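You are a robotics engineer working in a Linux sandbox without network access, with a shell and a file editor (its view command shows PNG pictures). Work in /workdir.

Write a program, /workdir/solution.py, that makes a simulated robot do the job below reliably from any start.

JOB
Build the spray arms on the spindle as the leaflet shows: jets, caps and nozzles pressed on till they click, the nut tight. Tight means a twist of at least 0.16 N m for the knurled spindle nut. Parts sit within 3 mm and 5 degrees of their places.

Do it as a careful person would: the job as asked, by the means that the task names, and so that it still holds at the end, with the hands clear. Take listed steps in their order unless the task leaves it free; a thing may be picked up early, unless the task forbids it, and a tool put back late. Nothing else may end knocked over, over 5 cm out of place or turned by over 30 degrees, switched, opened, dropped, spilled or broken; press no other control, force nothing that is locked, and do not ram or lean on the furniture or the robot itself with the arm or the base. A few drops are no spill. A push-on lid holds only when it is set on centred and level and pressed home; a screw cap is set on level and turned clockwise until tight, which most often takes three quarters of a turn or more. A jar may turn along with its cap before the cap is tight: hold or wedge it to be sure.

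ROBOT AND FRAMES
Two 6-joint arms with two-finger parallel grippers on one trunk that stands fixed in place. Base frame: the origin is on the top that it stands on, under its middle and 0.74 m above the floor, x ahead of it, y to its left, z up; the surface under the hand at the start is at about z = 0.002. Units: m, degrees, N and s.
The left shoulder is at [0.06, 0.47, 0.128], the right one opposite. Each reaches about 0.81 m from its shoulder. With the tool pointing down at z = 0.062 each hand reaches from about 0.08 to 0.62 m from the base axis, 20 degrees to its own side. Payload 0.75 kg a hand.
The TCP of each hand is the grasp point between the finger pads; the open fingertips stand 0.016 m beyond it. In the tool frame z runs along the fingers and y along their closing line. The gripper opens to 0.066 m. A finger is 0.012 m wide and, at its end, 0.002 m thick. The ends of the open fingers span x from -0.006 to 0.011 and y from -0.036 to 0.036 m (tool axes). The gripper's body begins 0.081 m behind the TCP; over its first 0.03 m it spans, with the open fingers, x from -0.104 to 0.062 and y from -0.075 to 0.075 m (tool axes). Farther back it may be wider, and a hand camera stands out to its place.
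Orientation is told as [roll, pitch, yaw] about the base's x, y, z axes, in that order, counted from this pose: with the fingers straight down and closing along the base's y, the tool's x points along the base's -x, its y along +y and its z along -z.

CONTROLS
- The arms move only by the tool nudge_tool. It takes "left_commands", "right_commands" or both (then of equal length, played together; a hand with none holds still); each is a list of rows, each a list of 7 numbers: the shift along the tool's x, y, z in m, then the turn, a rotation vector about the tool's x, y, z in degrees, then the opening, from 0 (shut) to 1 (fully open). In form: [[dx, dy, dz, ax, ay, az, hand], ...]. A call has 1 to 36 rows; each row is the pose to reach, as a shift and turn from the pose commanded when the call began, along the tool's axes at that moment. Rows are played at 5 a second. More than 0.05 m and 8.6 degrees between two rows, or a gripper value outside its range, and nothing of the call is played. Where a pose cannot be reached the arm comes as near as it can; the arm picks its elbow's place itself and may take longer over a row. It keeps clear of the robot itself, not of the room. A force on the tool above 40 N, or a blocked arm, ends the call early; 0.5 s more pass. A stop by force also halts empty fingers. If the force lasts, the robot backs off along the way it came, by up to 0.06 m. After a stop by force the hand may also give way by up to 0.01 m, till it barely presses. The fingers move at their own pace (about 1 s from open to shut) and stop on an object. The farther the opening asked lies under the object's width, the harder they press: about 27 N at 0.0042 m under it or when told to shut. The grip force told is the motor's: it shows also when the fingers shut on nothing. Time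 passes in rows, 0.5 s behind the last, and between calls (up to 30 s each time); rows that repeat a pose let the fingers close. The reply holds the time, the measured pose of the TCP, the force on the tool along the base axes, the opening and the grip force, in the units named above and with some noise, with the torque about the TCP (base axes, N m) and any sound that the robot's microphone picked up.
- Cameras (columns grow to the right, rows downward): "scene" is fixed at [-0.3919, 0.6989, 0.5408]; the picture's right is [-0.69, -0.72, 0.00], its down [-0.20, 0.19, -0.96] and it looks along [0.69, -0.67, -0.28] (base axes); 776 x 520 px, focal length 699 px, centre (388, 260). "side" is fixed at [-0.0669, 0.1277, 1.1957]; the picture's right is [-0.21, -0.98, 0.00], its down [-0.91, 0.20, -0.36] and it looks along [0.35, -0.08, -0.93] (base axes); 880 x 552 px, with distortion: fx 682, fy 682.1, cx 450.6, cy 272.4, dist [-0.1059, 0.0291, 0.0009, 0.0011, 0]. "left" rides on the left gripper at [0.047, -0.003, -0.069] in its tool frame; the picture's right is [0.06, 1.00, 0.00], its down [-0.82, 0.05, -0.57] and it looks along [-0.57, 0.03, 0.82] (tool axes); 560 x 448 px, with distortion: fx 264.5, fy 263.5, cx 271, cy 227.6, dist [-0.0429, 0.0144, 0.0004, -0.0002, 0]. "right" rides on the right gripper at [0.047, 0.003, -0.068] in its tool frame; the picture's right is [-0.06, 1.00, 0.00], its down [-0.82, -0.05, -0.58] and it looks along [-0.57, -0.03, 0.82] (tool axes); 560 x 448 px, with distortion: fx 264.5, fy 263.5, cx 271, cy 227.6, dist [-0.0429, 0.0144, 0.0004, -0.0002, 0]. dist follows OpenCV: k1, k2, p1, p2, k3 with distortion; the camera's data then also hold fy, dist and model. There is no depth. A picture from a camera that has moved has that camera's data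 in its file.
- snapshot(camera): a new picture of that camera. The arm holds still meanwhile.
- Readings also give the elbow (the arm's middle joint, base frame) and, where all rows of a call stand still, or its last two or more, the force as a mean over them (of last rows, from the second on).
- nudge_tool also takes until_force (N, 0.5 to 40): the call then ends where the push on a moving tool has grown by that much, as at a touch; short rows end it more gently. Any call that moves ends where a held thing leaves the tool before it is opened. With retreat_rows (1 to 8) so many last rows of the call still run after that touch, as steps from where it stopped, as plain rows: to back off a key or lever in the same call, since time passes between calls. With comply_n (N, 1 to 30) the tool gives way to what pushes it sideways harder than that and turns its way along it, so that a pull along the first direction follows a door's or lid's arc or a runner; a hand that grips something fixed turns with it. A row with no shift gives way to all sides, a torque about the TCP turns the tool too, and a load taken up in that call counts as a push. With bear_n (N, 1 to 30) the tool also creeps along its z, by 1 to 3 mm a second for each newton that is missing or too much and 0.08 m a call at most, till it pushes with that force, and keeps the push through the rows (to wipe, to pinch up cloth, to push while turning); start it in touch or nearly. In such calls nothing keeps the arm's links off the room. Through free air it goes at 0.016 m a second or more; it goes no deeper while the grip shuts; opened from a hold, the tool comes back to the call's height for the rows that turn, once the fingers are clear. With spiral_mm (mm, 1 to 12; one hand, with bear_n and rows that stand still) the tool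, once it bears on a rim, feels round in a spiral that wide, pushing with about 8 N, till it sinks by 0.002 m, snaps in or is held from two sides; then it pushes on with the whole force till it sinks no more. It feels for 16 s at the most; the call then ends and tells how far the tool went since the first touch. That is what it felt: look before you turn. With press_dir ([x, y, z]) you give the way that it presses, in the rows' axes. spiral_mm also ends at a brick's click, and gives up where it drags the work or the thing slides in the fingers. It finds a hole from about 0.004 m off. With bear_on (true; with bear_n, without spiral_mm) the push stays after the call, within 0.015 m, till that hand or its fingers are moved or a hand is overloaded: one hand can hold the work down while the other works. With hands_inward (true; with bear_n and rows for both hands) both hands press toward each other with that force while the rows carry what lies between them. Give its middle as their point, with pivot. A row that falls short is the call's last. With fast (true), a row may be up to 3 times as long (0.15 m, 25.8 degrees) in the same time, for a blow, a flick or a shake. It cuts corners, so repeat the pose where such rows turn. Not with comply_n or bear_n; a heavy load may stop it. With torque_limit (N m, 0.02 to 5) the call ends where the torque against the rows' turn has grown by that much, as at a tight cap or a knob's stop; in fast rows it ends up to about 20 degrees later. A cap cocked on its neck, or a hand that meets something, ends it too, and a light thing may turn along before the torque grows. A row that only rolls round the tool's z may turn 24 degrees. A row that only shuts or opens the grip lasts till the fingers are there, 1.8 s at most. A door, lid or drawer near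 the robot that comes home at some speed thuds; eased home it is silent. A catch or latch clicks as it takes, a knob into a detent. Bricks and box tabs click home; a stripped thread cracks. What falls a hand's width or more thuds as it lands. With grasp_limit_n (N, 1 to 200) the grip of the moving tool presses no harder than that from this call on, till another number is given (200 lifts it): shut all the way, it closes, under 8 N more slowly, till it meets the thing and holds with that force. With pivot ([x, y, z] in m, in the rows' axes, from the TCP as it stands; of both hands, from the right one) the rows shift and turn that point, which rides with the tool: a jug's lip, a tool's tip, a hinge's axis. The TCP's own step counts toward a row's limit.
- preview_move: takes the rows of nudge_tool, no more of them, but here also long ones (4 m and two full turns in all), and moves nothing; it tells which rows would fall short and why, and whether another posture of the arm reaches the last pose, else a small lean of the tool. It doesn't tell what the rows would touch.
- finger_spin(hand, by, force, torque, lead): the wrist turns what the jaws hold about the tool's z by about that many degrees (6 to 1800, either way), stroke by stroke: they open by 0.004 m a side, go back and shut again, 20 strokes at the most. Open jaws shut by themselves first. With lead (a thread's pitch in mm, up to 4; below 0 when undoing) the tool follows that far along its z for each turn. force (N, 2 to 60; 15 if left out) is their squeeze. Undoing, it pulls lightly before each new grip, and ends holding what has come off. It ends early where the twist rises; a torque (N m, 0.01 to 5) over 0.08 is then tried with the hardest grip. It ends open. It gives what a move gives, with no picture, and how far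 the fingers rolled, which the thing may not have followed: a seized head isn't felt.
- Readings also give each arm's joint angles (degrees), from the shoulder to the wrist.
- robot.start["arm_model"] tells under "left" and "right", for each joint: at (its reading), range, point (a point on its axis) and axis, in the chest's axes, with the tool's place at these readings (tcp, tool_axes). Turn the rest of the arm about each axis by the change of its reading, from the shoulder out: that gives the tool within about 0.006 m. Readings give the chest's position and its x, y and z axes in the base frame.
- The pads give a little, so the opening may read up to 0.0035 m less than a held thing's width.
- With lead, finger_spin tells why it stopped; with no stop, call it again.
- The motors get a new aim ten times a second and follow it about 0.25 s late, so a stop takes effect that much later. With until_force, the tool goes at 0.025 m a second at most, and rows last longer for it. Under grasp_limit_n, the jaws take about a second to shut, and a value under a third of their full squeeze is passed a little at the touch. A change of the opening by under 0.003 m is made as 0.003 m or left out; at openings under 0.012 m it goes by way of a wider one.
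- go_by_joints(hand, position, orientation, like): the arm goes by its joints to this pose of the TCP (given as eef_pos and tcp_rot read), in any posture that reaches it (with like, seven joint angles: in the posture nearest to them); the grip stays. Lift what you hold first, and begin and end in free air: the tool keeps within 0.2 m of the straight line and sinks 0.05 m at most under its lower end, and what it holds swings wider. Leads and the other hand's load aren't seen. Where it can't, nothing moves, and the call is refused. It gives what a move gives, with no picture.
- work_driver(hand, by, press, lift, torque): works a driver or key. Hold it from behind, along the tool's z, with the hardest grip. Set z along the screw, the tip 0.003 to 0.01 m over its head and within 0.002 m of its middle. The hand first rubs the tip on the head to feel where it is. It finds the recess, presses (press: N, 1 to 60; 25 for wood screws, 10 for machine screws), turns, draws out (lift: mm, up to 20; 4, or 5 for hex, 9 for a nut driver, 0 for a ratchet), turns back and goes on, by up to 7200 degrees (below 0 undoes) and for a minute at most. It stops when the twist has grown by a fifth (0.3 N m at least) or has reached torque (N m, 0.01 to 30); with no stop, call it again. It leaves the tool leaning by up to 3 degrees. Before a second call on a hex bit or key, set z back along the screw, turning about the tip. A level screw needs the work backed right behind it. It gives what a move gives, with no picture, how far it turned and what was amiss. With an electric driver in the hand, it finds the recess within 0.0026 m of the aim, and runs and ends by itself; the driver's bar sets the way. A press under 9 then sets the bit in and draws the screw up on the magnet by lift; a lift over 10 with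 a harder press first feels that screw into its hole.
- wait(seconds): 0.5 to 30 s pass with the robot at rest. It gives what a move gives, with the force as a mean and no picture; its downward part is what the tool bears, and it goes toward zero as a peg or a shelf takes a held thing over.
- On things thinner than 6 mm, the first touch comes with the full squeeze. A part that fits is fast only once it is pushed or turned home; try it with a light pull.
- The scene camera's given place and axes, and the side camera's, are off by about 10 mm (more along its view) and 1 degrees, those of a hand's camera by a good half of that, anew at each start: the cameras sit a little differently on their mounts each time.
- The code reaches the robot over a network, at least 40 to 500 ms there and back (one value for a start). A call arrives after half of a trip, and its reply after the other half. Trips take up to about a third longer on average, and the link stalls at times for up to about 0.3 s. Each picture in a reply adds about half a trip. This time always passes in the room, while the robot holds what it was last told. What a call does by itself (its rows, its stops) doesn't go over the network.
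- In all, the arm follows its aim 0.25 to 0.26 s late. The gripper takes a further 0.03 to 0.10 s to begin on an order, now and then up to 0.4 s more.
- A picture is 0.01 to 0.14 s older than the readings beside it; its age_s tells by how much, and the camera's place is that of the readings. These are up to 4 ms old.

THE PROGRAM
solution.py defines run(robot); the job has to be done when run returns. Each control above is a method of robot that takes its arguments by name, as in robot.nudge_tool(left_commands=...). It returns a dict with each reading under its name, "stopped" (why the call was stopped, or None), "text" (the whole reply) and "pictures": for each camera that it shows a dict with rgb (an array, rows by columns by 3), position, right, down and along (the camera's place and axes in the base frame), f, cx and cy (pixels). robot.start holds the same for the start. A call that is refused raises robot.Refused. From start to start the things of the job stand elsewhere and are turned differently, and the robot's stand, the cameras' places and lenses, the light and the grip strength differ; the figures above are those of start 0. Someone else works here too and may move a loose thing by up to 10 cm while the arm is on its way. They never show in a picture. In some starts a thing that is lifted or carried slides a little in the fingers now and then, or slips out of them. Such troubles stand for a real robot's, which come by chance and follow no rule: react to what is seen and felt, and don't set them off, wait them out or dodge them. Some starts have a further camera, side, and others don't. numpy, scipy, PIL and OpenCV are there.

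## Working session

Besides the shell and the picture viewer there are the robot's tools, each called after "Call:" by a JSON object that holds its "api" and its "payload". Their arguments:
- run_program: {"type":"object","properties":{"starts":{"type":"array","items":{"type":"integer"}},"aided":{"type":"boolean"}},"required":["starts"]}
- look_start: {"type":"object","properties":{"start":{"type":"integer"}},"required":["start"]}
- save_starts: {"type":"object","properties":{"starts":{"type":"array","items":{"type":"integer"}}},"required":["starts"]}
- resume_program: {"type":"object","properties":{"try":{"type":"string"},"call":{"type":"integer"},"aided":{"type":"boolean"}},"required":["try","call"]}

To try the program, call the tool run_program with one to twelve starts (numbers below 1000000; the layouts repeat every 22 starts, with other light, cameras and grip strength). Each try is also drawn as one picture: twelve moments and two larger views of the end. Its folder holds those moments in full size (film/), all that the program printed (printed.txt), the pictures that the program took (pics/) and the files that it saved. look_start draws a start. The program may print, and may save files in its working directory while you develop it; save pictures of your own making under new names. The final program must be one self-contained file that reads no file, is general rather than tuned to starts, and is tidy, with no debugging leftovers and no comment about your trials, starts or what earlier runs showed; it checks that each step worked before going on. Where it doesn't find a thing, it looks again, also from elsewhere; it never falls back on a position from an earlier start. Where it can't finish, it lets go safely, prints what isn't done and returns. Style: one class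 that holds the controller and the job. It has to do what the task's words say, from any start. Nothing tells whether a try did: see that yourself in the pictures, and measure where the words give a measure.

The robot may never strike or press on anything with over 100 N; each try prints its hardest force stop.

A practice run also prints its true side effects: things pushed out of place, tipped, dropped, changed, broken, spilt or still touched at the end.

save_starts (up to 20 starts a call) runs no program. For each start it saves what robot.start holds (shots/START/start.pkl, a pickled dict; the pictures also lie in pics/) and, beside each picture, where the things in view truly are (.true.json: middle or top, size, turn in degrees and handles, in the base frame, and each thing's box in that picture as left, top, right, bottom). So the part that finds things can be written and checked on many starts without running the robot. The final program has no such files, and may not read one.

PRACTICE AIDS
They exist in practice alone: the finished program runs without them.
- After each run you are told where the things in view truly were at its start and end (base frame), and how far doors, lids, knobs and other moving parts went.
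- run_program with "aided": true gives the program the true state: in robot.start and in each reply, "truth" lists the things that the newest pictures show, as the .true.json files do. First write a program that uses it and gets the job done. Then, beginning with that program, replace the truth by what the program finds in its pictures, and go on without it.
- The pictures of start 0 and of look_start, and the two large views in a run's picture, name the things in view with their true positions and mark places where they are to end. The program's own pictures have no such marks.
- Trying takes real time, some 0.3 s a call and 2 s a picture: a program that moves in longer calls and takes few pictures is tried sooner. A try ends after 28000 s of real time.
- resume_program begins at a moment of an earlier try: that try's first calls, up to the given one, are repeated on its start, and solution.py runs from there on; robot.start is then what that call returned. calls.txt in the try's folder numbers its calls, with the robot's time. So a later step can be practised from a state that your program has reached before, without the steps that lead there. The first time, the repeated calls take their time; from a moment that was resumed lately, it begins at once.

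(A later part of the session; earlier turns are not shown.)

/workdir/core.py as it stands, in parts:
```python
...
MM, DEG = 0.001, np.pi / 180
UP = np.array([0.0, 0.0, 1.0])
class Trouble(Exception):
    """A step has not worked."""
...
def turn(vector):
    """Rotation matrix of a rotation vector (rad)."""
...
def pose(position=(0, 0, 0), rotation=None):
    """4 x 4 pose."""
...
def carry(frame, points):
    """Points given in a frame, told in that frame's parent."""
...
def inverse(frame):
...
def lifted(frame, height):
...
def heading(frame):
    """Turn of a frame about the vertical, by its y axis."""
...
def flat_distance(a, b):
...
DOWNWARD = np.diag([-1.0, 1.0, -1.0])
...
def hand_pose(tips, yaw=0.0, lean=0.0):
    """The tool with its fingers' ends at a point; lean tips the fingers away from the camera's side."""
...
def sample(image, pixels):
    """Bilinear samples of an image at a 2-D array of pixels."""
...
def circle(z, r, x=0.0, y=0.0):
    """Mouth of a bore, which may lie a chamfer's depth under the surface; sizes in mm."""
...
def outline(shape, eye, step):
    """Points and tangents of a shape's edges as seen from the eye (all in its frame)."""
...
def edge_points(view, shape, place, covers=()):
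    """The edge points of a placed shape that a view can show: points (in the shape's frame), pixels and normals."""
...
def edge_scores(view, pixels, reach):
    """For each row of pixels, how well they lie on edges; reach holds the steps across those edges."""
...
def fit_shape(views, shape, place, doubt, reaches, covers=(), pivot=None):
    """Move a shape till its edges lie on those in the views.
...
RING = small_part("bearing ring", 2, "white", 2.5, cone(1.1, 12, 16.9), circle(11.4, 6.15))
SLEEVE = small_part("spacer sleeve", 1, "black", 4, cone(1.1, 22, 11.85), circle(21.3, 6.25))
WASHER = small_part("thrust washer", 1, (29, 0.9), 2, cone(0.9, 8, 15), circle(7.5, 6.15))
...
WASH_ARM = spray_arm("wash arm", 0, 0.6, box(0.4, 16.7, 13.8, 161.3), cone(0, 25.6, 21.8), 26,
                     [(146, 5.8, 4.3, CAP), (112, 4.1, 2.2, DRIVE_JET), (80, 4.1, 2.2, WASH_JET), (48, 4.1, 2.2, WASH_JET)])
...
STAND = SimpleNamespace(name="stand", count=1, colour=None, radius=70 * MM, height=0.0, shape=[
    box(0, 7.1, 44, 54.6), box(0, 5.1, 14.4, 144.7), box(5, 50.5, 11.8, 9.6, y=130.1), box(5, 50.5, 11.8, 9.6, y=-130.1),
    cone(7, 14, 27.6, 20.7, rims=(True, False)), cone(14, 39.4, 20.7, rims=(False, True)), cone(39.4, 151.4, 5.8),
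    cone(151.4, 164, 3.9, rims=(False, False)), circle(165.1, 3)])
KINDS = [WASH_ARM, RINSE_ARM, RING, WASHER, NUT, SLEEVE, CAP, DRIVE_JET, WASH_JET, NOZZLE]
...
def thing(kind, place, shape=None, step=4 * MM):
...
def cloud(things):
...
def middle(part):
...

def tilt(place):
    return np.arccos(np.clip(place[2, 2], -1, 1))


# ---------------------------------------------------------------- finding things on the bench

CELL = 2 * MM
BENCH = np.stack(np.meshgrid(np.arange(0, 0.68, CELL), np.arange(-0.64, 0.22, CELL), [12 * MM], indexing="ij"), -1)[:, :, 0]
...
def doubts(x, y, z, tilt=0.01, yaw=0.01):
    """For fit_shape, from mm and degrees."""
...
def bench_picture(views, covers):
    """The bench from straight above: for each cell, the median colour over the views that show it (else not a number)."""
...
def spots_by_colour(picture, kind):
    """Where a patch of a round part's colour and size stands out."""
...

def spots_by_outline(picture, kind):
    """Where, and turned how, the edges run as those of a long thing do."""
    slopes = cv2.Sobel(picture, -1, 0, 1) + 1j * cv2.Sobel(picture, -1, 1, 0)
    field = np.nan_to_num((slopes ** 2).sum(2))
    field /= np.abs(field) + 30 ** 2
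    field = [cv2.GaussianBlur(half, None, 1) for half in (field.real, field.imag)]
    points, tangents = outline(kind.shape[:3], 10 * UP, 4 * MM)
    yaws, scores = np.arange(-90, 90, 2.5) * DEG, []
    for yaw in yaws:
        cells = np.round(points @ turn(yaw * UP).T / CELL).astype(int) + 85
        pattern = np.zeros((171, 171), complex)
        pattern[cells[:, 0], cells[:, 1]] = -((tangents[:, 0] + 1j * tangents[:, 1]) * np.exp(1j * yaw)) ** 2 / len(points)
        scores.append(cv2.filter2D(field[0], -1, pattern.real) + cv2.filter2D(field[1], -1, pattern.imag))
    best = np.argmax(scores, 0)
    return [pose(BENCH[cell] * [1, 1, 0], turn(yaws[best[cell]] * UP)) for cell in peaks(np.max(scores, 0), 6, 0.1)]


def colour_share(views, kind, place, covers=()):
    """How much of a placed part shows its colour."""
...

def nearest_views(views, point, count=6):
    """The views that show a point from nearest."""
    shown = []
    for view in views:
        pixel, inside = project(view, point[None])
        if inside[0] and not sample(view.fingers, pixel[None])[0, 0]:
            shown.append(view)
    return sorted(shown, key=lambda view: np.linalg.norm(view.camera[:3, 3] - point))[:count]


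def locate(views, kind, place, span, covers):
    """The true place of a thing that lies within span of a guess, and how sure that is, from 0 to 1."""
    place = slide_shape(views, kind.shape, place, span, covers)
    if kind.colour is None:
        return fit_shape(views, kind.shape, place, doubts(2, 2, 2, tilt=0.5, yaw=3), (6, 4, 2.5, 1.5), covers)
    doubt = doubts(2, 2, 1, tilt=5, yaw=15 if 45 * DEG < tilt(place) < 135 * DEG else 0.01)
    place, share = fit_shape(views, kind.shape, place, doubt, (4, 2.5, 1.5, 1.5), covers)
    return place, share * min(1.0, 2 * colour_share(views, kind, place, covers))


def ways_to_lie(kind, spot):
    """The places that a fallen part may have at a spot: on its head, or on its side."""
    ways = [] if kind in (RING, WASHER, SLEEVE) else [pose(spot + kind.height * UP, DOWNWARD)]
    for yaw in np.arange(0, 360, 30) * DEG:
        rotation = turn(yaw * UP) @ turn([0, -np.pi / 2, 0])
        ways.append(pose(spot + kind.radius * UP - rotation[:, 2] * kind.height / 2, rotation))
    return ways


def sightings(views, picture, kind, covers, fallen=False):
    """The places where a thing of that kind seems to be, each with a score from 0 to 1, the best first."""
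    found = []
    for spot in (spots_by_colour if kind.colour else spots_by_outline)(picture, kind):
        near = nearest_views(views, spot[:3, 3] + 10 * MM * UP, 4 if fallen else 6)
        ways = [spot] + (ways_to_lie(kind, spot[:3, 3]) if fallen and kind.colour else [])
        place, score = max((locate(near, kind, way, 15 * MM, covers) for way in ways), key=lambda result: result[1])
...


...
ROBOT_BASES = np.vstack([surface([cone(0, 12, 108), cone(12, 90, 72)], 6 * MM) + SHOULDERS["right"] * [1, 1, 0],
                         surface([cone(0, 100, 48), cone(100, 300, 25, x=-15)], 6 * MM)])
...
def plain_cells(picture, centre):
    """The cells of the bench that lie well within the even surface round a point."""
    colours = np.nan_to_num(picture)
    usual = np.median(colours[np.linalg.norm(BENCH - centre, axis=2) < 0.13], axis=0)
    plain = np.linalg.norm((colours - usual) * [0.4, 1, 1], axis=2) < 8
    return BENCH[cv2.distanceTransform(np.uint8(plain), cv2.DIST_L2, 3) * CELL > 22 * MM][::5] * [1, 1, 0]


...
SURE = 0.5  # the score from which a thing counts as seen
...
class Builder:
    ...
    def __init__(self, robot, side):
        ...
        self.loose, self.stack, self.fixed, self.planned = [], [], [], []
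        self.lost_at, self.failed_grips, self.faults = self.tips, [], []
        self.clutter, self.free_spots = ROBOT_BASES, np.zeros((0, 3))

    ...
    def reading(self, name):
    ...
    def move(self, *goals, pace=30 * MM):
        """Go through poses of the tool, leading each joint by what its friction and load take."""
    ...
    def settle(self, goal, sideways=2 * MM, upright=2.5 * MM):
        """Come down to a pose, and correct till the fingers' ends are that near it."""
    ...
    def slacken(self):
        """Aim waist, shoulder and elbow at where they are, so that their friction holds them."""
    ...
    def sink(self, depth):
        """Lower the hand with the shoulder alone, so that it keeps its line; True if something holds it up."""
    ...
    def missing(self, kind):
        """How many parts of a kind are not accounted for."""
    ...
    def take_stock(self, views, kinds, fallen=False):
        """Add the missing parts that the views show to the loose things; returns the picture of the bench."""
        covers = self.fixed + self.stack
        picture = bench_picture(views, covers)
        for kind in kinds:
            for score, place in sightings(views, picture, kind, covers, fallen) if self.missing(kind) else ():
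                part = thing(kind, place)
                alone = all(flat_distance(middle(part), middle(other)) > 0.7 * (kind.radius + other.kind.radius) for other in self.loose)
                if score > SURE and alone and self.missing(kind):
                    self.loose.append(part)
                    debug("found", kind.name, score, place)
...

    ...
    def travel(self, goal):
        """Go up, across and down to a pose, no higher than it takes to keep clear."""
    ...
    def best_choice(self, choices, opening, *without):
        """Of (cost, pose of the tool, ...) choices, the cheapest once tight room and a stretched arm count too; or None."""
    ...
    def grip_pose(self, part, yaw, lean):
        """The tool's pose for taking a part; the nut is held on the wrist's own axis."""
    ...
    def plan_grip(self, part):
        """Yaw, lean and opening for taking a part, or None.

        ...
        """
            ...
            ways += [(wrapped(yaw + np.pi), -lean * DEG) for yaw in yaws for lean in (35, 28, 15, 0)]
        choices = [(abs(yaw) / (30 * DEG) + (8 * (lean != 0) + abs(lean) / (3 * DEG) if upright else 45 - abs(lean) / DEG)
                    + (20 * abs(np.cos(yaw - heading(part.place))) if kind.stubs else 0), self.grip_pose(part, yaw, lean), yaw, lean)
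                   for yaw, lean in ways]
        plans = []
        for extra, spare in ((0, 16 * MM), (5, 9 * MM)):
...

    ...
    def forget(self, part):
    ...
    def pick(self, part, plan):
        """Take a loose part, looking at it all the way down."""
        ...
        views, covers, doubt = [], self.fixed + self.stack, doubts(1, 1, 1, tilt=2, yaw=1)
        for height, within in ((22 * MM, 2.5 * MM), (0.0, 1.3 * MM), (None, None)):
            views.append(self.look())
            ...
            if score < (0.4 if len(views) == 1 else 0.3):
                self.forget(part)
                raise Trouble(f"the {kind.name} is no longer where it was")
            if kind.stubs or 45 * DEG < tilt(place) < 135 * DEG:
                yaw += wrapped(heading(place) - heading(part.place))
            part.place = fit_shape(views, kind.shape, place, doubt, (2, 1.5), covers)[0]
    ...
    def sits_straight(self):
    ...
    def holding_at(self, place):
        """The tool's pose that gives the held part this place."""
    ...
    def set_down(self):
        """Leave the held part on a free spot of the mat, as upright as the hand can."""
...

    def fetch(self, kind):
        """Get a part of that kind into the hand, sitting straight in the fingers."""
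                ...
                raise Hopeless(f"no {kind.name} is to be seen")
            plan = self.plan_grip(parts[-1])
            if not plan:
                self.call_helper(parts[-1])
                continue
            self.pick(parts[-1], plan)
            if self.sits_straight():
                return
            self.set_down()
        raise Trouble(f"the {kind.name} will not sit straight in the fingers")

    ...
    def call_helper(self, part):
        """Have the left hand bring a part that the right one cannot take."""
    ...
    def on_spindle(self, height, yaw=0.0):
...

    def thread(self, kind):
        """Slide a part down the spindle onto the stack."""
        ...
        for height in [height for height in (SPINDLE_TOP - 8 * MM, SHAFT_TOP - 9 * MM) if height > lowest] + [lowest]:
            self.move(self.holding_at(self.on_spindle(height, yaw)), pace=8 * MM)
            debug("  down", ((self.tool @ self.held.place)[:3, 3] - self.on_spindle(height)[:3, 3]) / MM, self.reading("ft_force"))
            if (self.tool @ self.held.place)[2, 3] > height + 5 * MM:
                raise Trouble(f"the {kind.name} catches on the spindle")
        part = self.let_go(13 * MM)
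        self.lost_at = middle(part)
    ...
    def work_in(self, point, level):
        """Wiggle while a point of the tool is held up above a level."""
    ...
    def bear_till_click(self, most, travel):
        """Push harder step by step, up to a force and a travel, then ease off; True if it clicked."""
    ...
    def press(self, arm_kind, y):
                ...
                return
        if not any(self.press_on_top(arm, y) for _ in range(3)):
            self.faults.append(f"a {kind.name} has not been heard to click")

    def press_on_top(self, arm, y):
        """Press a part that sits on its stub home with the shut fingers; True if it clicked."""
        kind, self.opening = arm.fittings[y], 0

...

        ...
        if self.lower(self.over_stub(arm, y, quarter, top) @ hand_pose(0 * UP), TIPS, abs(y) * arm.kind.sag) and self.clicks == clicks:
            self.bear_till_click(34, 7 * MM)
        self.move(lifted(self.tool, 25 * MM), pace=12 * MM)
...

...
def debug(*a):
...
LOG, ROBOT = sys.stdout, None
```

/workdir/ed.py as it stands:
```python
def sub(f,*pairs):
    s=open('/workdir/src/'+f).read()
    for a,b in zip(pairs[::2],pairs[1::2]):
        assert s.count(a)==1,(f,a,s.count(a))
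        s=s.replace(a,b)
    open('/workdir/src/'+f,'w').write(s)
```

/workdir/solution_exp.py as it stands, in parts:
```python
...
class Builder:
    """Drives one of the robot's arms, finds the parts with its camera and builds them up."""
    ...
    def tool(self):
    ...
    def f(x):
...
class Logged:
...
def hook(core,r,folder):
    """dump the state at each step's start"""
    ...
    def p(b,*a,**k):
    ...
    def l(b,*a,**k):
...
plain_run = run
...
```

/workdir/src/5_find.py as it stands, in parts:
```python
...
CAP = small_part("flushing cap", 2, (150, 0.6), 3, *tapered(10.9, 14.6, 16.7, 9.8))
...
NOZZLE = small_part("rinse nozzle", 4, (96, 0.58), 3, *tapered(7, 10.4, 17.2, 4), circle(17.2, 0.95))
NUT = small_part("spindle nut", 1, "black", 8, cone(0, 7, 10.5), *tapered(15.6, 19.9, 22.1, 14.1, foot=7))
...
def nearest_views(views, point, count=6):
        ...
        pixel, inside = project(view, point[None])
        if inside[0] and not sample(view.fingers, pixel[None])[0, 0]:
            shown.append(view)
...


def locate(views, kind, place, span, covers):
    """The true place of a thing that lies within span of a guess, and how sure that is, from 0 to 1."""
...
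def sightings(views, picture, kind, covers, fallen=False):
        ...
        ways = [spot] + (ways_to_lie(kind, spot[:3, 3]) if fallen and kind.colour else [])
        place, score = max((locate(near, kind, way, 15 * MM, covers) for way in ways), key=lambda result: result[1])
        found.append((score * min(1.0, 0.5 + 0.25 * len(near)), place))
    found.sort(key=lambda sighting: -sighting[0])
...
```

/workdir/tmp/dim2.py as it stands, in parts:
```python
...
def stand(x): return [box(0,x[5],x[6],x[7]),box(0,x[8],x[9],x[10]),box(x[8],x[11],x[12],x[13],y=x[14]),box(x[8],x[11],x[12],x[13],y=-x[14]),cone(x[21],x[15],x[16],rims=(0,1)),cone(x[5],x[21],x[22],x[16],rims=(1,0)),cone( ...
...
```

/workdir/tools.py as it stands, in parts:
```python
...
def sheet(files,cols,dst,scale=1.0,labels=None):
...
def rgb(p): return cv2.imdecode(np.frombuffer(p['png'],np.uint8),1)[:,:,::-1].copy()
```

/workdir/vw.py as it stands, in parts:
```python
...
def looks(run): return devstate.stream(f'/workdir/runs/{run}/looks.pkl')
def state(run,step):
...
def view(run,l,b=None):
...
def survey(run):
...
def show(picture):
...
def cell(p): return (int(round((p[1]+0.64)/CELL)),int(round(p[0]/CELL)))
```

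```bash
cd /workdir && cp core.py old/core034.py && cat > tmp/e1.py <<'F'
from ed import sub
sub('5_find.py','''def spots_by_outline(picture, kind):
    """Where, and turned how, the edges run as those of a long thing do."""''','''def spots_by_outline(picture, kind, lie):
    """Where, and turned how, the edges run as those of a long thing do that lies like this."""''',
'''    points, tangents = outline(kind.shape[:3], 10 * UP, 4 * MM)
''','''    points, tangents = outline(kind.shape[:3], carry(inverse(lie), 10 * UP), 4 * MM)
    points, tangents = carry(lie, points), tangents @ lie[:3, :3].T
''',
'''    return [pose(BENCH[cell] * [1, 1, 0], turn(yaws[best[cell]] * UP)) for cell''','''    return [pose(BENCH[cell] * [1, 1, 0], turn(yaws[best[cell]] * UP)) @ lie for cell''',
'''def nearest_views(''','''def crispness(views, kind, place, covers):
    """How well a placed thing's edges stand out in the views, from 0 to 1."""
    edges = [(view, *edge_points(view, kind.shape, place, covers)[1:]) for view in views]
    total = sum(len(pixels) * edge_scores(view, pixels[None], 1.5 * normals)[0] for view, pixels, normals in edges if len(pixels))
    return np.clip(total / (0.4 * max(sum(len(pixels) for _, pixels, _ in edges), 20)), 0, 1)


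def nearest_views(''',
'''        return fit_shape(views, kind.shape, place, doubts(2, 2, 2, tilt=0.5, yaw=3), (6, 4, 2.5, 1.5), covers)
    doubt = doubts(2, 2, 1, tilt=5, yaw=15 if 45 * DEG < tilt(place) < 135 * DEG else 0.01)
    place, share = fit_shape(views, kind.shape, place, doubt, (4, 2.5, 1.5, 1.5), covers)
    return place, share * min(1.0, 2 * colour_share(views, kind, place, covers))


def ways_to_lie(kind, spot):
    """The places that a fallen part may have at a spot: on its head, or on its side."""
    ways = [] if kind in (RING, WASHER, SLEEVE) else [pose(spot + kind.height * UP, DOWNWARD)]
    for yaw in np.arange(0, 360, 30) * DEG:
        rotation = turn(yaw * UP) @ turn([0, -np.pi / 2, 0])
        ways.append(pose(spot + kind.radius * UP - rotation[:, 2] * kind.height / 2, rotation))
    return ways
''','''        doubt, reaches = doubts(2, 2, 2, tilt=4 if on_its_side(place) else 0.5, yaw=3), (6, 4, 2.5, 1.5)
    else:
        doubt, reaches = doubts(2, 2, 1, tilt=5, yaw=15 if on_its_side(place) else 0.01), (4, 2.5, 1.5, 1.5)
    place, share = fit_shape(views, kind.shape, place, doubt, reaches, covers)
    return place, share * crispness(views, kind, place, covers) * min(1.0, 2 * colour_share(views, kind, place, covers))


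def lying(kind, yaw):
    """The place of a part that lies on its side at the origin."""
    rotation = turn(yaw * UP) @ turn([0, -np.pi / 2, 0])
    return pose(kind.radius * UP - rotation[:, 2] * kind.height / 2, rotation)


def ways_to_lie(kind, spot):
    """The places that a fallen round part may have at a spot: on its head, or on its side."""
    ways = [] if kind in (RING, WASHER, SLEEVE) else [pose(spot + kind.height * UP, DOWNWARD)]
    return ways + [pose(spot) @ lying(kind, yaw) for yaw in np.arange(0, 360, 30) * DEG]
''',
'''    found = []
    for spot in (spots_by_colour if kind.colour else spots_by_outline)(picture, kind):
''','''    lies, found = [pose()] + [lying(kind, yaw) for yaw in (0, np.pi) if fallen], []
    for spot in spots_by_colour(picture, kind) if kind.colour else sum((spots_by_outline(picture, kind, lie) for lie in lies), []):
''',
'''def tilt(place):
    return np.arccos(np.clip(place[2, 2], -1, 1))
''','''def tilt(place):
    return np.arccos(np.clip(place[2, 2], -1, 1))


def on_its_side(place):
    return 45 * DEG < tilt(place) < 135 * DEG
''')
sub('6_plan.py','''    """The cells of the bench that lie well within the even surface round a point."""
    colours = np.nan_to_num(picture)
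    usual = np.median(colours[np.linalg.norm(BENCH - centre, axis=2) < 0.13], axis=0)
    plain = np.linalg.norm((colours - usual) * [0.4, 1, 1], axis=2) < 8
    return BENCH[cv2.distanceTransform(np.uint8(plain), cv2.DIST_L2, 3) * CELL > 22 * MM][::5] * [1, 1, 0]
''','''    """The cells of the bench that lie well within the even, unbroken surface round a point."""
    colours, away = np.nan_to_num(picture), np.linalg.norm(BENCH - centre, axis=2)
    plain = np.linalg.norm((colours - np.median(colours[away < 0.13], axis=0)) * [0.4, 1, 1], axis=2) < 8
    margin = cv2.distanceTransform(np.uint8(plain), cv2.DIST_L2, 3) * CELL
    patches = cv2.connectedComponents(np.uint8(margin > 5 * MM))[1]
    return BENCH[np.isin(patches, patches[away < 0.2]) & (margin > 22 * MM) & (away < 0.29)][::5] * [1, 1, 0]
''')
sub('8_control.py','''        self.lost_at, self.failed_grips, self.faults = self.tips, [], []
''','''        self.lost_at, self.empty_spots, self.failed_grips, self.faults = self.tips, [], [], []
''')
sub('9_job.py','''        picture = bench_picture(views, covers)
        for kind in kinds:
            for score, place in sightings(views, picture, kind, covers, fallen) if self.missing(kind) else ():
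                part = thing(kind, place)
                alone = all(flat_distance(middle(part), middle(other)) > 0.7 * (kind.radius + other.kind.radius) for other in self.loose)
                if score > SURE and alone and self.missing(kind):
''','''        picture, solid = bench_picture(views, covers), cKDTree(np.vstack([ROBOT_BASES, cloud(covers)]))
        for kind in kinds:
            for score, place in sightings(views, picture, kind, covers, fallen) if self.missing(kind) else ():
                part = thing(kind, place)
                alone = all(flat_distance(middle(part), middle(other)) > 0.7 * (kind.radius + other.kind.radius) for other in self.loose)
                alone &= solid.query(middle(part))[0] > min(kind.radius, kind.height / 2) - 1 * MM
                score -= 0.2 * sum(flat_distance(middle(part), spot) < 10 * MM for spot in self.empty_spots)
                if score > SURE and alone and self.missing(kind):
''',
'''        choices = [(abs(yaw) / (30 * DEG) + (8 * (lean != 0) + abs(lean) / (3 * DEG) if upright else 45 - abs(lean) / DEG)
                    + (20 * abs(np.cos(yaw - heading(part.place))) if kind.stubs else 0), self.grip_pose(part, yaw, lean), yaw, lean)
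                   for yaw, lean in ways]
''','''
        def cost(yaw, lean):
            if not upright:
                return 45 - abs(lean) / DEG
            return abs(lean) / (3 * DEG) + (20 * abs(np.cos(yaw - heading(part.place))) if kind.stubs else 8 * (lean != 0))

        choices = [(abs(yaw) / (30 * DEG) + cost(yaw, lean), self.grip_pose(part, yaw, lean), yaw, lean) for yaw, lean in ways]
''',
'''        for height, within in ((22 * MM, 2.5 * MM), (0.0, 1.3 * MM), (None, None)):''','''        for height, within in ((22 * MM, 2.5 * MM), (0.0, (2.2 if kind.stubs else 1.3) * MM), (None, None)):''',
'''                self.forget(part)
                raise Trouble(f"the {kind.name} is no longer where it was")
            if kind.stubs or 45 * DEG < tilt(place) < 135 * DEG:''','''                self.forget(part)
                self.empty_spots += [self.lost_at] * (len(views) == 1)
                raise Trouble(f"the {kind.name} is no longer where it was")
            if kind.stubs or on_its_side(place):''',
'''    def fetch(self, kind):''','''    def tip_upright(self, arm):
        """Push an arm that lies on its side over onto its underside, with the shut fingers at the top of its hub."""
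        kind, outward, self.opening = arm.kind, arm.place[:3, 2] * [1, 1, 0], 0
        tips = carry(arm.place, kind.height * UP) + (kind.radius - 9 * MM) * UP + 15 * MM * outward
        best = self.best_choice([(lean / 3, hand_pose(tips, heading(arm.place) + side * DEG, lean * DEG))
                                 for side in range(0, 360, 90) for lean in (0, 15, 30)], 0)
        if not best:
            raise Trouble(f"there is no room for the hand by the fallen {kind.name}")
        debug("tip", arm.place, best[1])
        self.travel(lifted(best[1], 35 * MM))
        self.settle(best[1])
        self.forget(arm)
        over = pose(6 * MM * UP - 34 * MM * outward) @ best[1]
        self.move(over, lifted(over, 40 * MM), pace=5 * MM)

    def fetch(self, kind):''',
'''            plan = self.plan_grip(parts[-1])
            if not plan:
                self.call_helper(parts[-1])
                continue
            self.pick(parts[-1], plan)
            if self.sits_straight():
                return
            self.set_down()
''','''            if kind.stubs and on_its_side(parts[-1].place):
                self.tip_upright(parts[-1])
            elif plan := self.plan_grip(parts[-1]):
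                self.pick(parts[-1], plan)
                if self.sits_straight():
                    return
                self.set_down()
            else:
                self.call_helper(parts[-1])
''',
'''            self.forget(part)
            raise Trouble(f"the {part.kind.name} is out of reach")''','''            self.forget(part)
            self.empty_spots.append(self.lost_at)
            raise Trouble(f"the {part.kind.name} is out of reach")''',
'''            self.move(self.holding_at(self.on_spindle(height, yaw)), pace=8 * MM)
            debug("  down", ((self.tool @ self.held.place)[:3, 3] - self.on_spindle(height)[:3, 3]) / MM, self.reading("ft_force"))
            if (self.tool @ self.held.place)[2, 3] > height + 5 * MM:
                raise Trouble(f"the {kind.name} catches on the spindle")
''','''            self.slide_down(height, yaw)
''',
'''    def thread(self, kind):''','''    def slide_down(self, height, yaw):
        """Lower the held part on the spindle; where it catches, ease off and wiggle it on."""
        foot = self.held.place[:3, 3]
        for _ in range(3):
            self.move(self.holding_at(self.on_spindle(height, yaw)), pace=8 * MM)
            debug("  down", (carry(self.tool, foot) - self.on_spindle(height)[:3, 3]) / MM, self.reading("ft_force"))
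            level = carry(self.tool, foot)[2]
            if level < height + 4 * MM:
                return
            self.move(self.holding_at(self.on_spindle(level + 3 * MM, yaw)), pace=3 * MM)
            self.slacken()
            self.sink(carry(self.tool, foot)[2] - level + 2 * MM)
            self.work_in(foot, level - 1.5 * MM)
        raise Trouble(f"the {self.held.kind.name} catches on the spindle")

    def thread(self, kind):''',
'''        if not any(self.press_on_top(arm, y) for _ in range(3)):''','''        if not any(self.press_on_top(arm, y, force) for force in (22, 26, 30, 30, 34)):''',
'''    def press_on_top(self, arm, y):
        """Press a part that sits on its stub home with the shut fingers; True if it clicked."""''','''    def press_on_top(self, arm, y, force):
        """Press a part that sits on its stub home with the shut fingers and up to that force; True if it clicked."""''',
'''            self.bear_till_click(34, 7 * MM)''','''            self.bear_till_click(force, 7 * MM)''')
F
python tmp/e1.py && sed -i 's/for force in (22, 26, 30, 30, 34)/for force in (26, 26, 30, 30, 34)/' src/9_job.py && sh build.sh && python --version && cat > tmp/fd2.py <<'F'
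from vw import *
import io,time,pickle
c.LOG=io.StringIO()
for run in sorted(d.split('/')[-1] for d in glob.glob('runs/03[34]_*')):
    b,V=survey(run); old=b.loose; b.loose=[]; b.empty_spots=[]; t=time.time(); c.LOG=io.StringIO()
    st=sightings(V,bench_picture(V,[]),STAND,[])
    pic=b.take_stock(V,KINDS)
    sc=[float(l.split('(')[0].split()[-1]) for l in c.LOG.getvalue().splitlines()]
    d=max(min(flat_distance(middle(p),middle(q)) for q in b.loose if q.kind is p.kind) for p in old)
    fs=plain_cells(pic,b.stand.place[:3,3])
    print(run,'stand',np.round([s for s,_ in st[:2]],2),len(b.loose),'min',min(sc),'moved %.1f'%(d/MM),'free',len(fs),np.round(fs.min(0)/MM),np.round(fs.max(0)/MM),'%.0fs'%(time.time()-t),flush=True)
F
python tmp/fd2.py
```

```text
Python 3.13.15
033_start16 stand [0.84 0.06] 19 min 0.79 moved 0.0 free 2202 [ 248. -526.    0.] [518.  50.   0.] 9s
033_start35 stand [0.85 0.05] 19 min 0.81 moved 0.0 free 2226 [ 252. -522.    0.] [524.  50.   0.] 8s
034_start44 stand [0.84 0.05] 19 min 0.81 moved 0.0 free 2011 [ 246. -520.    0.] [520.  56.   0.] 8s
034_start46 stand [0.84 0.06] 19 min 0.76 moved 0.0 free 2591 [ 244. -518.    0.] [526.  60.   0.] 9s
034_start50 stand [0.84 0.07] 19 min 0.79 moved 0.0 free 2321 [ 252. -528.    0.] [544.  50.   0.] 9s
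034_start52 stand [0.83 0.08] 19 min 0.74 moved 0.0 free 2866 [ 232. -508.    0.] [518.  68.   0.] 9s
034_start53 stand [0.76 0.04] 19 min 0.8 moved 0.0 free 2202 [ 242. -526.    0.] [518.  50.   0.] 8s
034_start55 stand [0.85 0.08] 19 min 0.81 moved 0.0 free 2368 [ 240. -516.    0.] [520.  60.   0.] 9s
034_start58 stand [0.8  0.06] 19 min 0.77 moved 0.0 free 2348 [ 232. -512.    0.] [510.  64.   0.] 8s
034_start60 stand [0.79 0.07] 19 min 0.59 moved 0.0 free 2105 [ 250. -524.    0.] [520.  50.   0.] 8s
034_start61 stand [0.82 0.06] 19 min 0.83 moved 0.0 free 2575 [ 248. -522.    0.] [526.  54.   0.] 7s
034_start62 stand [0.83 0.06] 19 min 0.78 moved 0.0 free 2197 [ 240. -520.    0.] [554.  58.   0.] 8s
034_start63 stand [0.78 0.05] 19 min 0.67 moved 0.0 free 2499 [ 244. -518.    0.] [536.  60.   0.] 8s
034_start64 stand [0.84 0.05] 19 min 0.79 moved 0.0 free 2198 [ 232. -508.    0.] [510.  68.   0.] 8s
```

```bash
cd /workdir && cat > tmp/fp.py <<'F'
from vw import *
import time
run='032_start35'; L=[l for l in looks(run) if l['fn'] in('tour','search')]; b=state(run,3); print(len(L),[l['n'] for l in L[26:70]])
L=L[26:]
for a,z in((0,7),(7,33),(33,59),(59,85)):
    V=[view(run,l) for l in L[a:z]]; cov=b.fixed+b.stack; pic=bench_picture(V,cov); t=time.time()
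    S=sightings(V,pic,WASH_ARM,cov,True)
    for s,p in S[:3]: print(a,round(s,2),np.round(p[:3,3]/MM),np.round(p[:3,2],2),np.round(p[:3,1],2))
    print(time.time()-t)
    if a==7:
        cv2.imwrite('tmp/o.png',cv2.resize(show(pic),None,fx=2,fy=2))
run='034_start55'; L=[l for l in looks(run) if l['fn']=='tour' and l['side']=='right']; b=state(run,15)
for a,z in((570,591),(666,684),(693,711),(906,924),(933,951),(960,978)):
    V=[view(run,l) for l in L if a<=l['n']<=z]; b.empty_spots=[]; b.loose=[p for p in b.loose if p.kind is not SLEEVE]
    b.take_stock(V,[SLEEVE],True); print(a,b.missing(SLEEVE))
F
python tmp/fp.py
```

```text
446 [138, 141, 144, 147, 150, 153, 156, 216, 219, 222, 225, 228, 231, 234, 237, 240, 243, 246, 249, 252, 255, 258, 261, 264, 267, 270, 273, 276, 279, 282, 285, 288, 291, 294, 297, 300, 303, 306, 309, 312, 315, 318, 321, 324]
0 0.92 [501. -73.   0.] [ 0. -0.  1.] [0.02 1.   0.  ]
0 0.42 [ 500. -105.   -0.] [ 0. -0.  1.] [0.02 1.   0.  ]
0 0.3 [ 492. -551.   21.] [-0.07 -0.97  0.22] [-0.99  0.1   0.09]
3.5577704906463623
7 0.75 [ 487. -102.   20.] [0.99 0.08 0.06] [ 0.08 -1.   -0.01]
7 0.1 [232.  89.  21.] [ 1.   -0.05 -0.07] [-0.05 -1.    0.06]
7 0.1 [667. 106.   2.] [-0.   -0.01  1.  ] [ 1.   -0.03  0.  ]
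4.346441030502319
33 0.18 [504. -94.  20.] [1.   0.07 0.03] [ 0.07 -1.   -0.  ]
33 0.14 [ 556. -570.   26.] [ 0.02  0.94 -0.34] [ 1.   -0.02 -0.  ]
33 0.12 [ 523. -548.   18.] [-0.03 -0.99 -0.12] [-1.    0.03  0.  ]
4.625341415405273
59 0.28 [ 388. -555.   18.] [-0.02 -0.98  0.2 ] [-1.    0.03  0.04]
59 0.23 [ 671. -561.   18.] [-0.02 -0.98  0.19] [-1.    0.02 -0.01]
59 0.18 [503. -92.  21.] [1.   0.08 0.03] [ 0.08 -1.   -0.01]
4.380633115768433
570 1
 found spacer sleeve 0.51 (174.0 -565.8 11.7 yaw 164.9 tilt 94.2)
666 0
 found spacer sleeve 0.72 (210.4 0.1 11.9 yaw -166.5 tilt 91.8)
693 0
 found spacer sleeve 0.72 (206.7 2.0 11.9 yaw -166.0 tilt 91.4)
906 0
 found spacer sleeve 0.72 (204.2 11.8 11.9 yaw -166.6 tilt 91.4)
933 0
 found spacer sleeve 0.66 (68.3 147.7 11.7 yaw 32.4 tilt 92.9)
960 0
```

```bash
cd /workdir && cat > tmp/fp.py <<'F'
from vw import *
run='034_start55'; L=[l for l in looks(run) if l['fn']=='tour' and l['side']=='right']; b=state(run,15); ims=[]
for a,z in((666,684),(693,711),(960,978)):
    V=[view(run,l) for l in L if a<=l['n']<=z]; b.empty_spots=[]; b.loose=[p for p in b.loose if p.kind is not SLEEVE]
    b.take_stock(V,[SLEEVE],True); p=b.loose[-1]
    near=nearest_views(V,middle(p),4); print(len(near),[round(np.linalg.norm(v.camera[:3,3]-middle(p)),2) for v in near])
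    for v in (near or V)[:1]:
        im=v.rgb[:,:,::-1].copy()
        for u in edge_points(v,p.shape,p.place)[1]: cv2.circle(im,tuple(np.int32(u)),1,(255,0,255),-1)
        ims.append(im)
run='032_start35'; L=[l for l in looks(run) if l['fn'] in('tour','search')][33:]; b=state(run,3)
for a,z in((0,7),(7,33),(33,59)):
    V=[view(run,l) for l in L[a:z]]; cov=b.fixed+b.stack; pic=bench_picture(V,cov); im=show(pic)
    for lie in [lying(WASH_ARM,y) for y in(0,np.pi)]:
        for s in spots_by_outline(pic,WASH_ARM,lie): cv2.circle(im,cell(carry(s,[0,0,.013])),2,(0,0,255),-1)
    ims.append(cv2.resize(im,None,fx=1.3,fy=1.3))
    S=sightings(V,pic,WASH_ARM,cov,True)
    for s,p in S[:2]: print(a,round(s,2),np.round(p[:3,3]/MM),np.round(p[:3,2],2),np.round(p[:3,1],2))
sheet(ims,3,'tmp/o.png')
F
python tmp/fp.py
```

```text
 found spacer sleeve 0.51 (174.0 -565.8 11.7 yaw 164.9 tilt 94.2)
2 [np.float64(0.59), np.float64(0.61)]
 found spacer sleeve 0.72 (210.4 0.1 11.9 yaw -166.5 tilt 91.8)
1 [np.float64(0.59)]
 found spacer sleeve 0.66 (68.3 147.7 11.7 yaw 32.4 tilt 92.9)
1 [np.float64(0.6)]
0 0.74 [ 487. -102.   20.] [1.   0.08 0.05] [ 0.08 -1.   -0.01]
0 0.28 [484. -61.  21.] [0.99 0.08 0.07] [ 0.08 -1.   -0.01]
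7 0.21 [ 669. -561.   20.] [-0.02 -0.98  0.19] [-1.    0.02 -0.02]
7 0.19 [503. -93.  20.] [1.   0.08 0.01] [ 0.08 -1.   -0.01]
33 0.18 [504. -93.  20.] [1.   0.07 0.04] [ 0.07 -1.   -0.  ]
33 0.14 [ 556. -570.   26.] [ 0.02  0.94 -0.34] [ 1.   -0.02 -0.  ]
```

View /workdir/tmp/o.png

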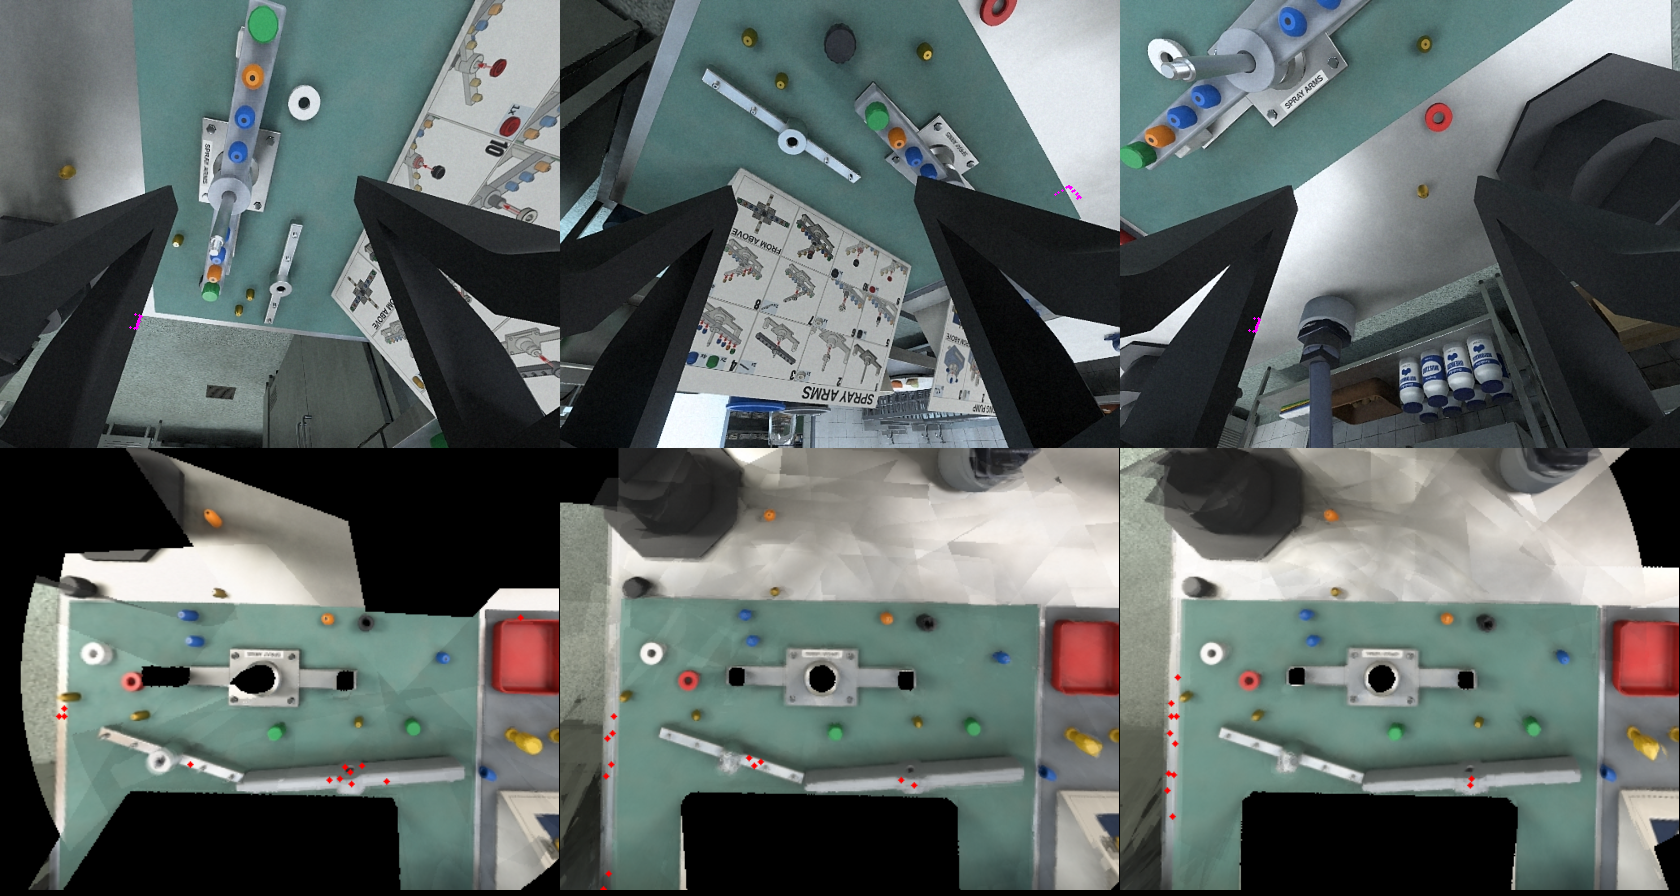

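```bash
cd /workdir && cat > tmp/e1.py <<'F'
from ed import sub
sub('5_find.py','''        if inside[0] and not sample(view.fingers, pixel[None])[0, 0]:''','''        if inside[0] and not sample(view.fingers, pixel[None])[0, 0] and np.linalg.norm(view.camera[:3, 3] - point) < 0.48:''',
'''        place, score = max((locate(near, kind, way, 15 * MM, covers) for way in ways), key=lambda result: result[1])
''','''        span = (26 if on_its_side(spot) else 15) * MM
        place, score = max((locate(near, kind, way, span, covers) for way in ways), key=lambda result: result[1])
''')
F
python tmp/e1.py && sh build.sh && python tmp/fp.py 2>&1 | tail -12; python - <<'F'
from vw import *
run='032_start35'; L=[l for l in looks(run) if l['fn'] in('tour','search')][33:]; b=state(run,3)
for a,z in((0,7),(7,33),(33,59),(59,85)):
    V=[view(run,l) for l in L[a:z]]; cov=b.fixed+b.stack; pic=bench_picture(V,cov)
    S=sightings(V,pic,WASH_ARM,cov,True)
    for s,p in S[:2]: print(a,round(s,2),np.round(p[:3,3]/MM),np.round(p[:3,2],2),np.round(p[:3,1],2))
run='034_start55'; L=[l for l in looks(run) if l['fn']=='tour' and l['side']=='right']; b=state(run,15)
for a,z in((570,591),(666,684),(693,711),(720,741),(742,819),(820,897),(906,924),(933,951),(960,978)):
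    V=[view(run,l) for l in L if a<=l['n']<=z]; cov=b.fixed+b.stack; pic=bench_picture(V,cov)
    for kind in (SLEEVE,NUT,RING,CAP,NOZZLE):
        b.empty_spots=[]; keep=b.loose; b.loose=list(keep); kind.count+=1; b.take_stock(V,[kind],True); kind.count-=1; b.loose=keep
    print(a)
F
```

```text
3 [np.float64(0.4), np.float64(0.46), np.float64(0.47)]
4 [np.float64(0.3), np.float64(0.34), np.float64(0.4), np.float64(0.41)]
4 [np.float64(0.3), np.float64(0.34), np.float64(0.4), np.float64(0.41)]
0 0.74 [ 487. -102.   20.] [1.   0.08 0.05] [ 0.08 -1.   -0.01]
0 0.27 [483. -53.  21.] [0.99 0.08 0.07] [ 0.08 -1.   -0.01]
7 0.75 [ 487. -102.   20.] [1.   0.08 0.05] [ 0.08 -1.   -0.01]
7 0.29 [ 656. -604.   23.] [ 0.02  0.98 -0.19] [ 1.   -0.02  0.01]
33 0.76 [ 487. -102.   21.] [1.   0.08 0.05] [ 0.08 -1.   -0.01]
33 0.12 [ 523. -548.   18.] [-0.02 -0.99 -0.12] [-1.    0.03  0.  ]
0 0.74 [ 487. -102.   20.] [1.   0.08 0.05] [ 0.08 -1.   -0.01]
0 0.27 [483. -53.  21.] [0.99 0.08 0.07] [ 0.08 -1.   -0.01]
7 0.75 [ 487. -102.   20.] [1.   0.08 0.05] [ 0.08 -1.   -0.01]
7 0.29 [ 656. -604.   23.] [ 0.02  0.98 -0.19] [ 1.   -0.02  0.01]
33 0.76 [ 487. -102.   21.] [1.   0.08 0.05] [ 0.08 -1.   -0.01]
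33 0.12 [ 523. -548.   18.] [-0.02 -0.99 -0.12] [-1.    0.03  0.  ]
59 0.75 [ 487. -102.   21.] [0.99 0.08 0.07] [ 0.08 -1.   -0.01]
59 0.19 [239. 101.  23.] [ 1.   -0.03 -0.05] [-0.03 -1.    0.03]
 found spindle nut 0.70 (360.0 -307.3 15.3 yaw 0.4 tilt 89.2)
 found bearing ring 0.80 (305.2 -257.6 16.8 yaw 0.6 tilt 93.4)
570
 found bearing ring 0.54 (205.7 51.0 16.9 yaw 179.6 tilt 86.4)
 found rinse nozzle 0.60 (409.8 234.1 6.8 yaw 161.8 tilt 91.5)
666
 found spindle nut 0.65 (360.1 -308.4 15.2 yaw 0.6 tilt 87.1)
 found bearing ring 0.88 (333.3 -157.5 16.8 yaw 0.3 tilt 95.9)
693
 found bearing ring 0.78 (333.3 -295.1 16.6 yaw -0.1 tilt 99.4)
 found rinse nozzle 0.57 (411.5 239.6 7.0 yaw 132.8 tilt 93.7)
720
 found rinse nozzle 0.52 (412.0 170.9 5.9 yaw 133.3 tilt 99.6)
742
 found spacer sleeve 0.62 (238.1 152.0 11.9 yaw 0.6 tilt 95.1)
 found rinse nozzle 0.60 (411.5 171.2 6.4 yaw 129.8 tilt 95.6)
820
 found bearing ring 0.66 (305.7 -202.7 16.8 yaw 1.7 tilt 91.1)
906
 found bearing ring 0.67 (305.8 -257.5 16.9 yaw -0.4 tilt 90.7)
933
 found bearing ring 0.54 (211.5 -523.0 16.9 yaw 179.4 tilt 92.0)
960
```

```bash
cd /workdir && cat > tmp/e1.py <<'F'
from ed import sub
sub('9_job.py','''                alone &= solid.query(middle(part))[0] > min(kind.radius, kind.height / 2) - 1 * MM
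                score -= 0.2 * sum(flat_distance(middle(part), spot) < 10 * MM for spot in self.empty_spots)
                if score > SURE and alone and self.missing(kind):
''','''                alone &= solid.query([*middle(part)[:2], 6 * MM])[0] > 4.5 * MM
                misgivings = [on_its_side(place), flat_distance(middle(part), self.stand.place[:3, 3]) > 0.37]
                misgivings += [flat_distance(middle(part), spot) < 10 * MM for spot in 2 * self.empty_spots]
                debug("  sighting", kind.name, score, place, alone, sum(misgivings)) if fallen and score > 0.35 else None
                if score > SURE + 0.1 * sum(misgivings) and alone and self.missing(kind):
''')
F
python tmp/e1.py && sh build.sh && cp exp.py old/exp_capture.py && cat > exp.py <<'F'
import numpy as np, sys, devstate
def go(c,r):
    """whole job with deliberate drops"""
    rng=np.random.default_rng(int(abs(r.start['right_eef_pos'][0])*1e4+abs(r.start['right_eef_pos'][1])*1e7))
    play=c.Builder.play; seen={}; count=[0]
    def p(b,aims):
        names=[]; f=sys._getframe(1)
        while f: names.append(f.f_code.co_name); f=f.f_back
        if b.held and not b.opening and 'travel' in names and len(aims)>5 and 'set_down' not in names and not getattr(b.held,'tried',0):
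            b.held.tried=1; k=b.held.kind; first=k.name not in seen; seen[k.name]=1
            if count[0]<4 and rng.random()<((0.6 if first else 0) if k.stubs else 0.25 if first else 0.05):
                count[0]+=1; n=int(rng.integers(2,max(3,min(len(aims)//2,7))))
                play(b,aims[:n]); c.debug('DROP',k.name,b.tool@b.held.place)
                b.opening=b.width+.008; play(b,[b.aim]); b.opening=0; return play(b,[b.aim])
        return play(b,aims)
    c.Builder.play=p
    devstate.hook(c,r,'states'); c.plain_run(r)
F
cp solution.py old/solution_035_plain.py; cp solution_exp.py solution.py; tail -12 solution.py
```

```text
    def l(b,*a,**k):
        v=look(b,*a,**k); fr=sys._getframe(1); loc=fr.f_locals
        pickle.dump(dict(n=r.n,side=b.side,fn=fr.f_code.co_name,joints=v.joints,width=v.width,camera=v.camera,mount=b.mount,tool=b.tool,lens=v.lens,dist=v.dist,held=T(b.held),part=T(loc['part']) if 'part' in loc else None,y=loc.get('y'),stack=[T(p) for p in b.stack],stand=b.stand and b.stand.place,cal=(b.base,b.offsets,b.flex)),g); g.flush()
        return v
    core.Builder.play,core.Builder.look=p,l

plain_run = run
def run(robot):
    global LOG, ROBOT
    ROBOT = r = Logged(robot); LOG = open('debug.txt', 'w'); me = SimpleNamespace(**globals()); trace(me, r)
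    sys.path.insert(0, '/workdir'); import exp; return exp.go(me, r)
    hook(me, r, 'states'); plain_run(r)
```

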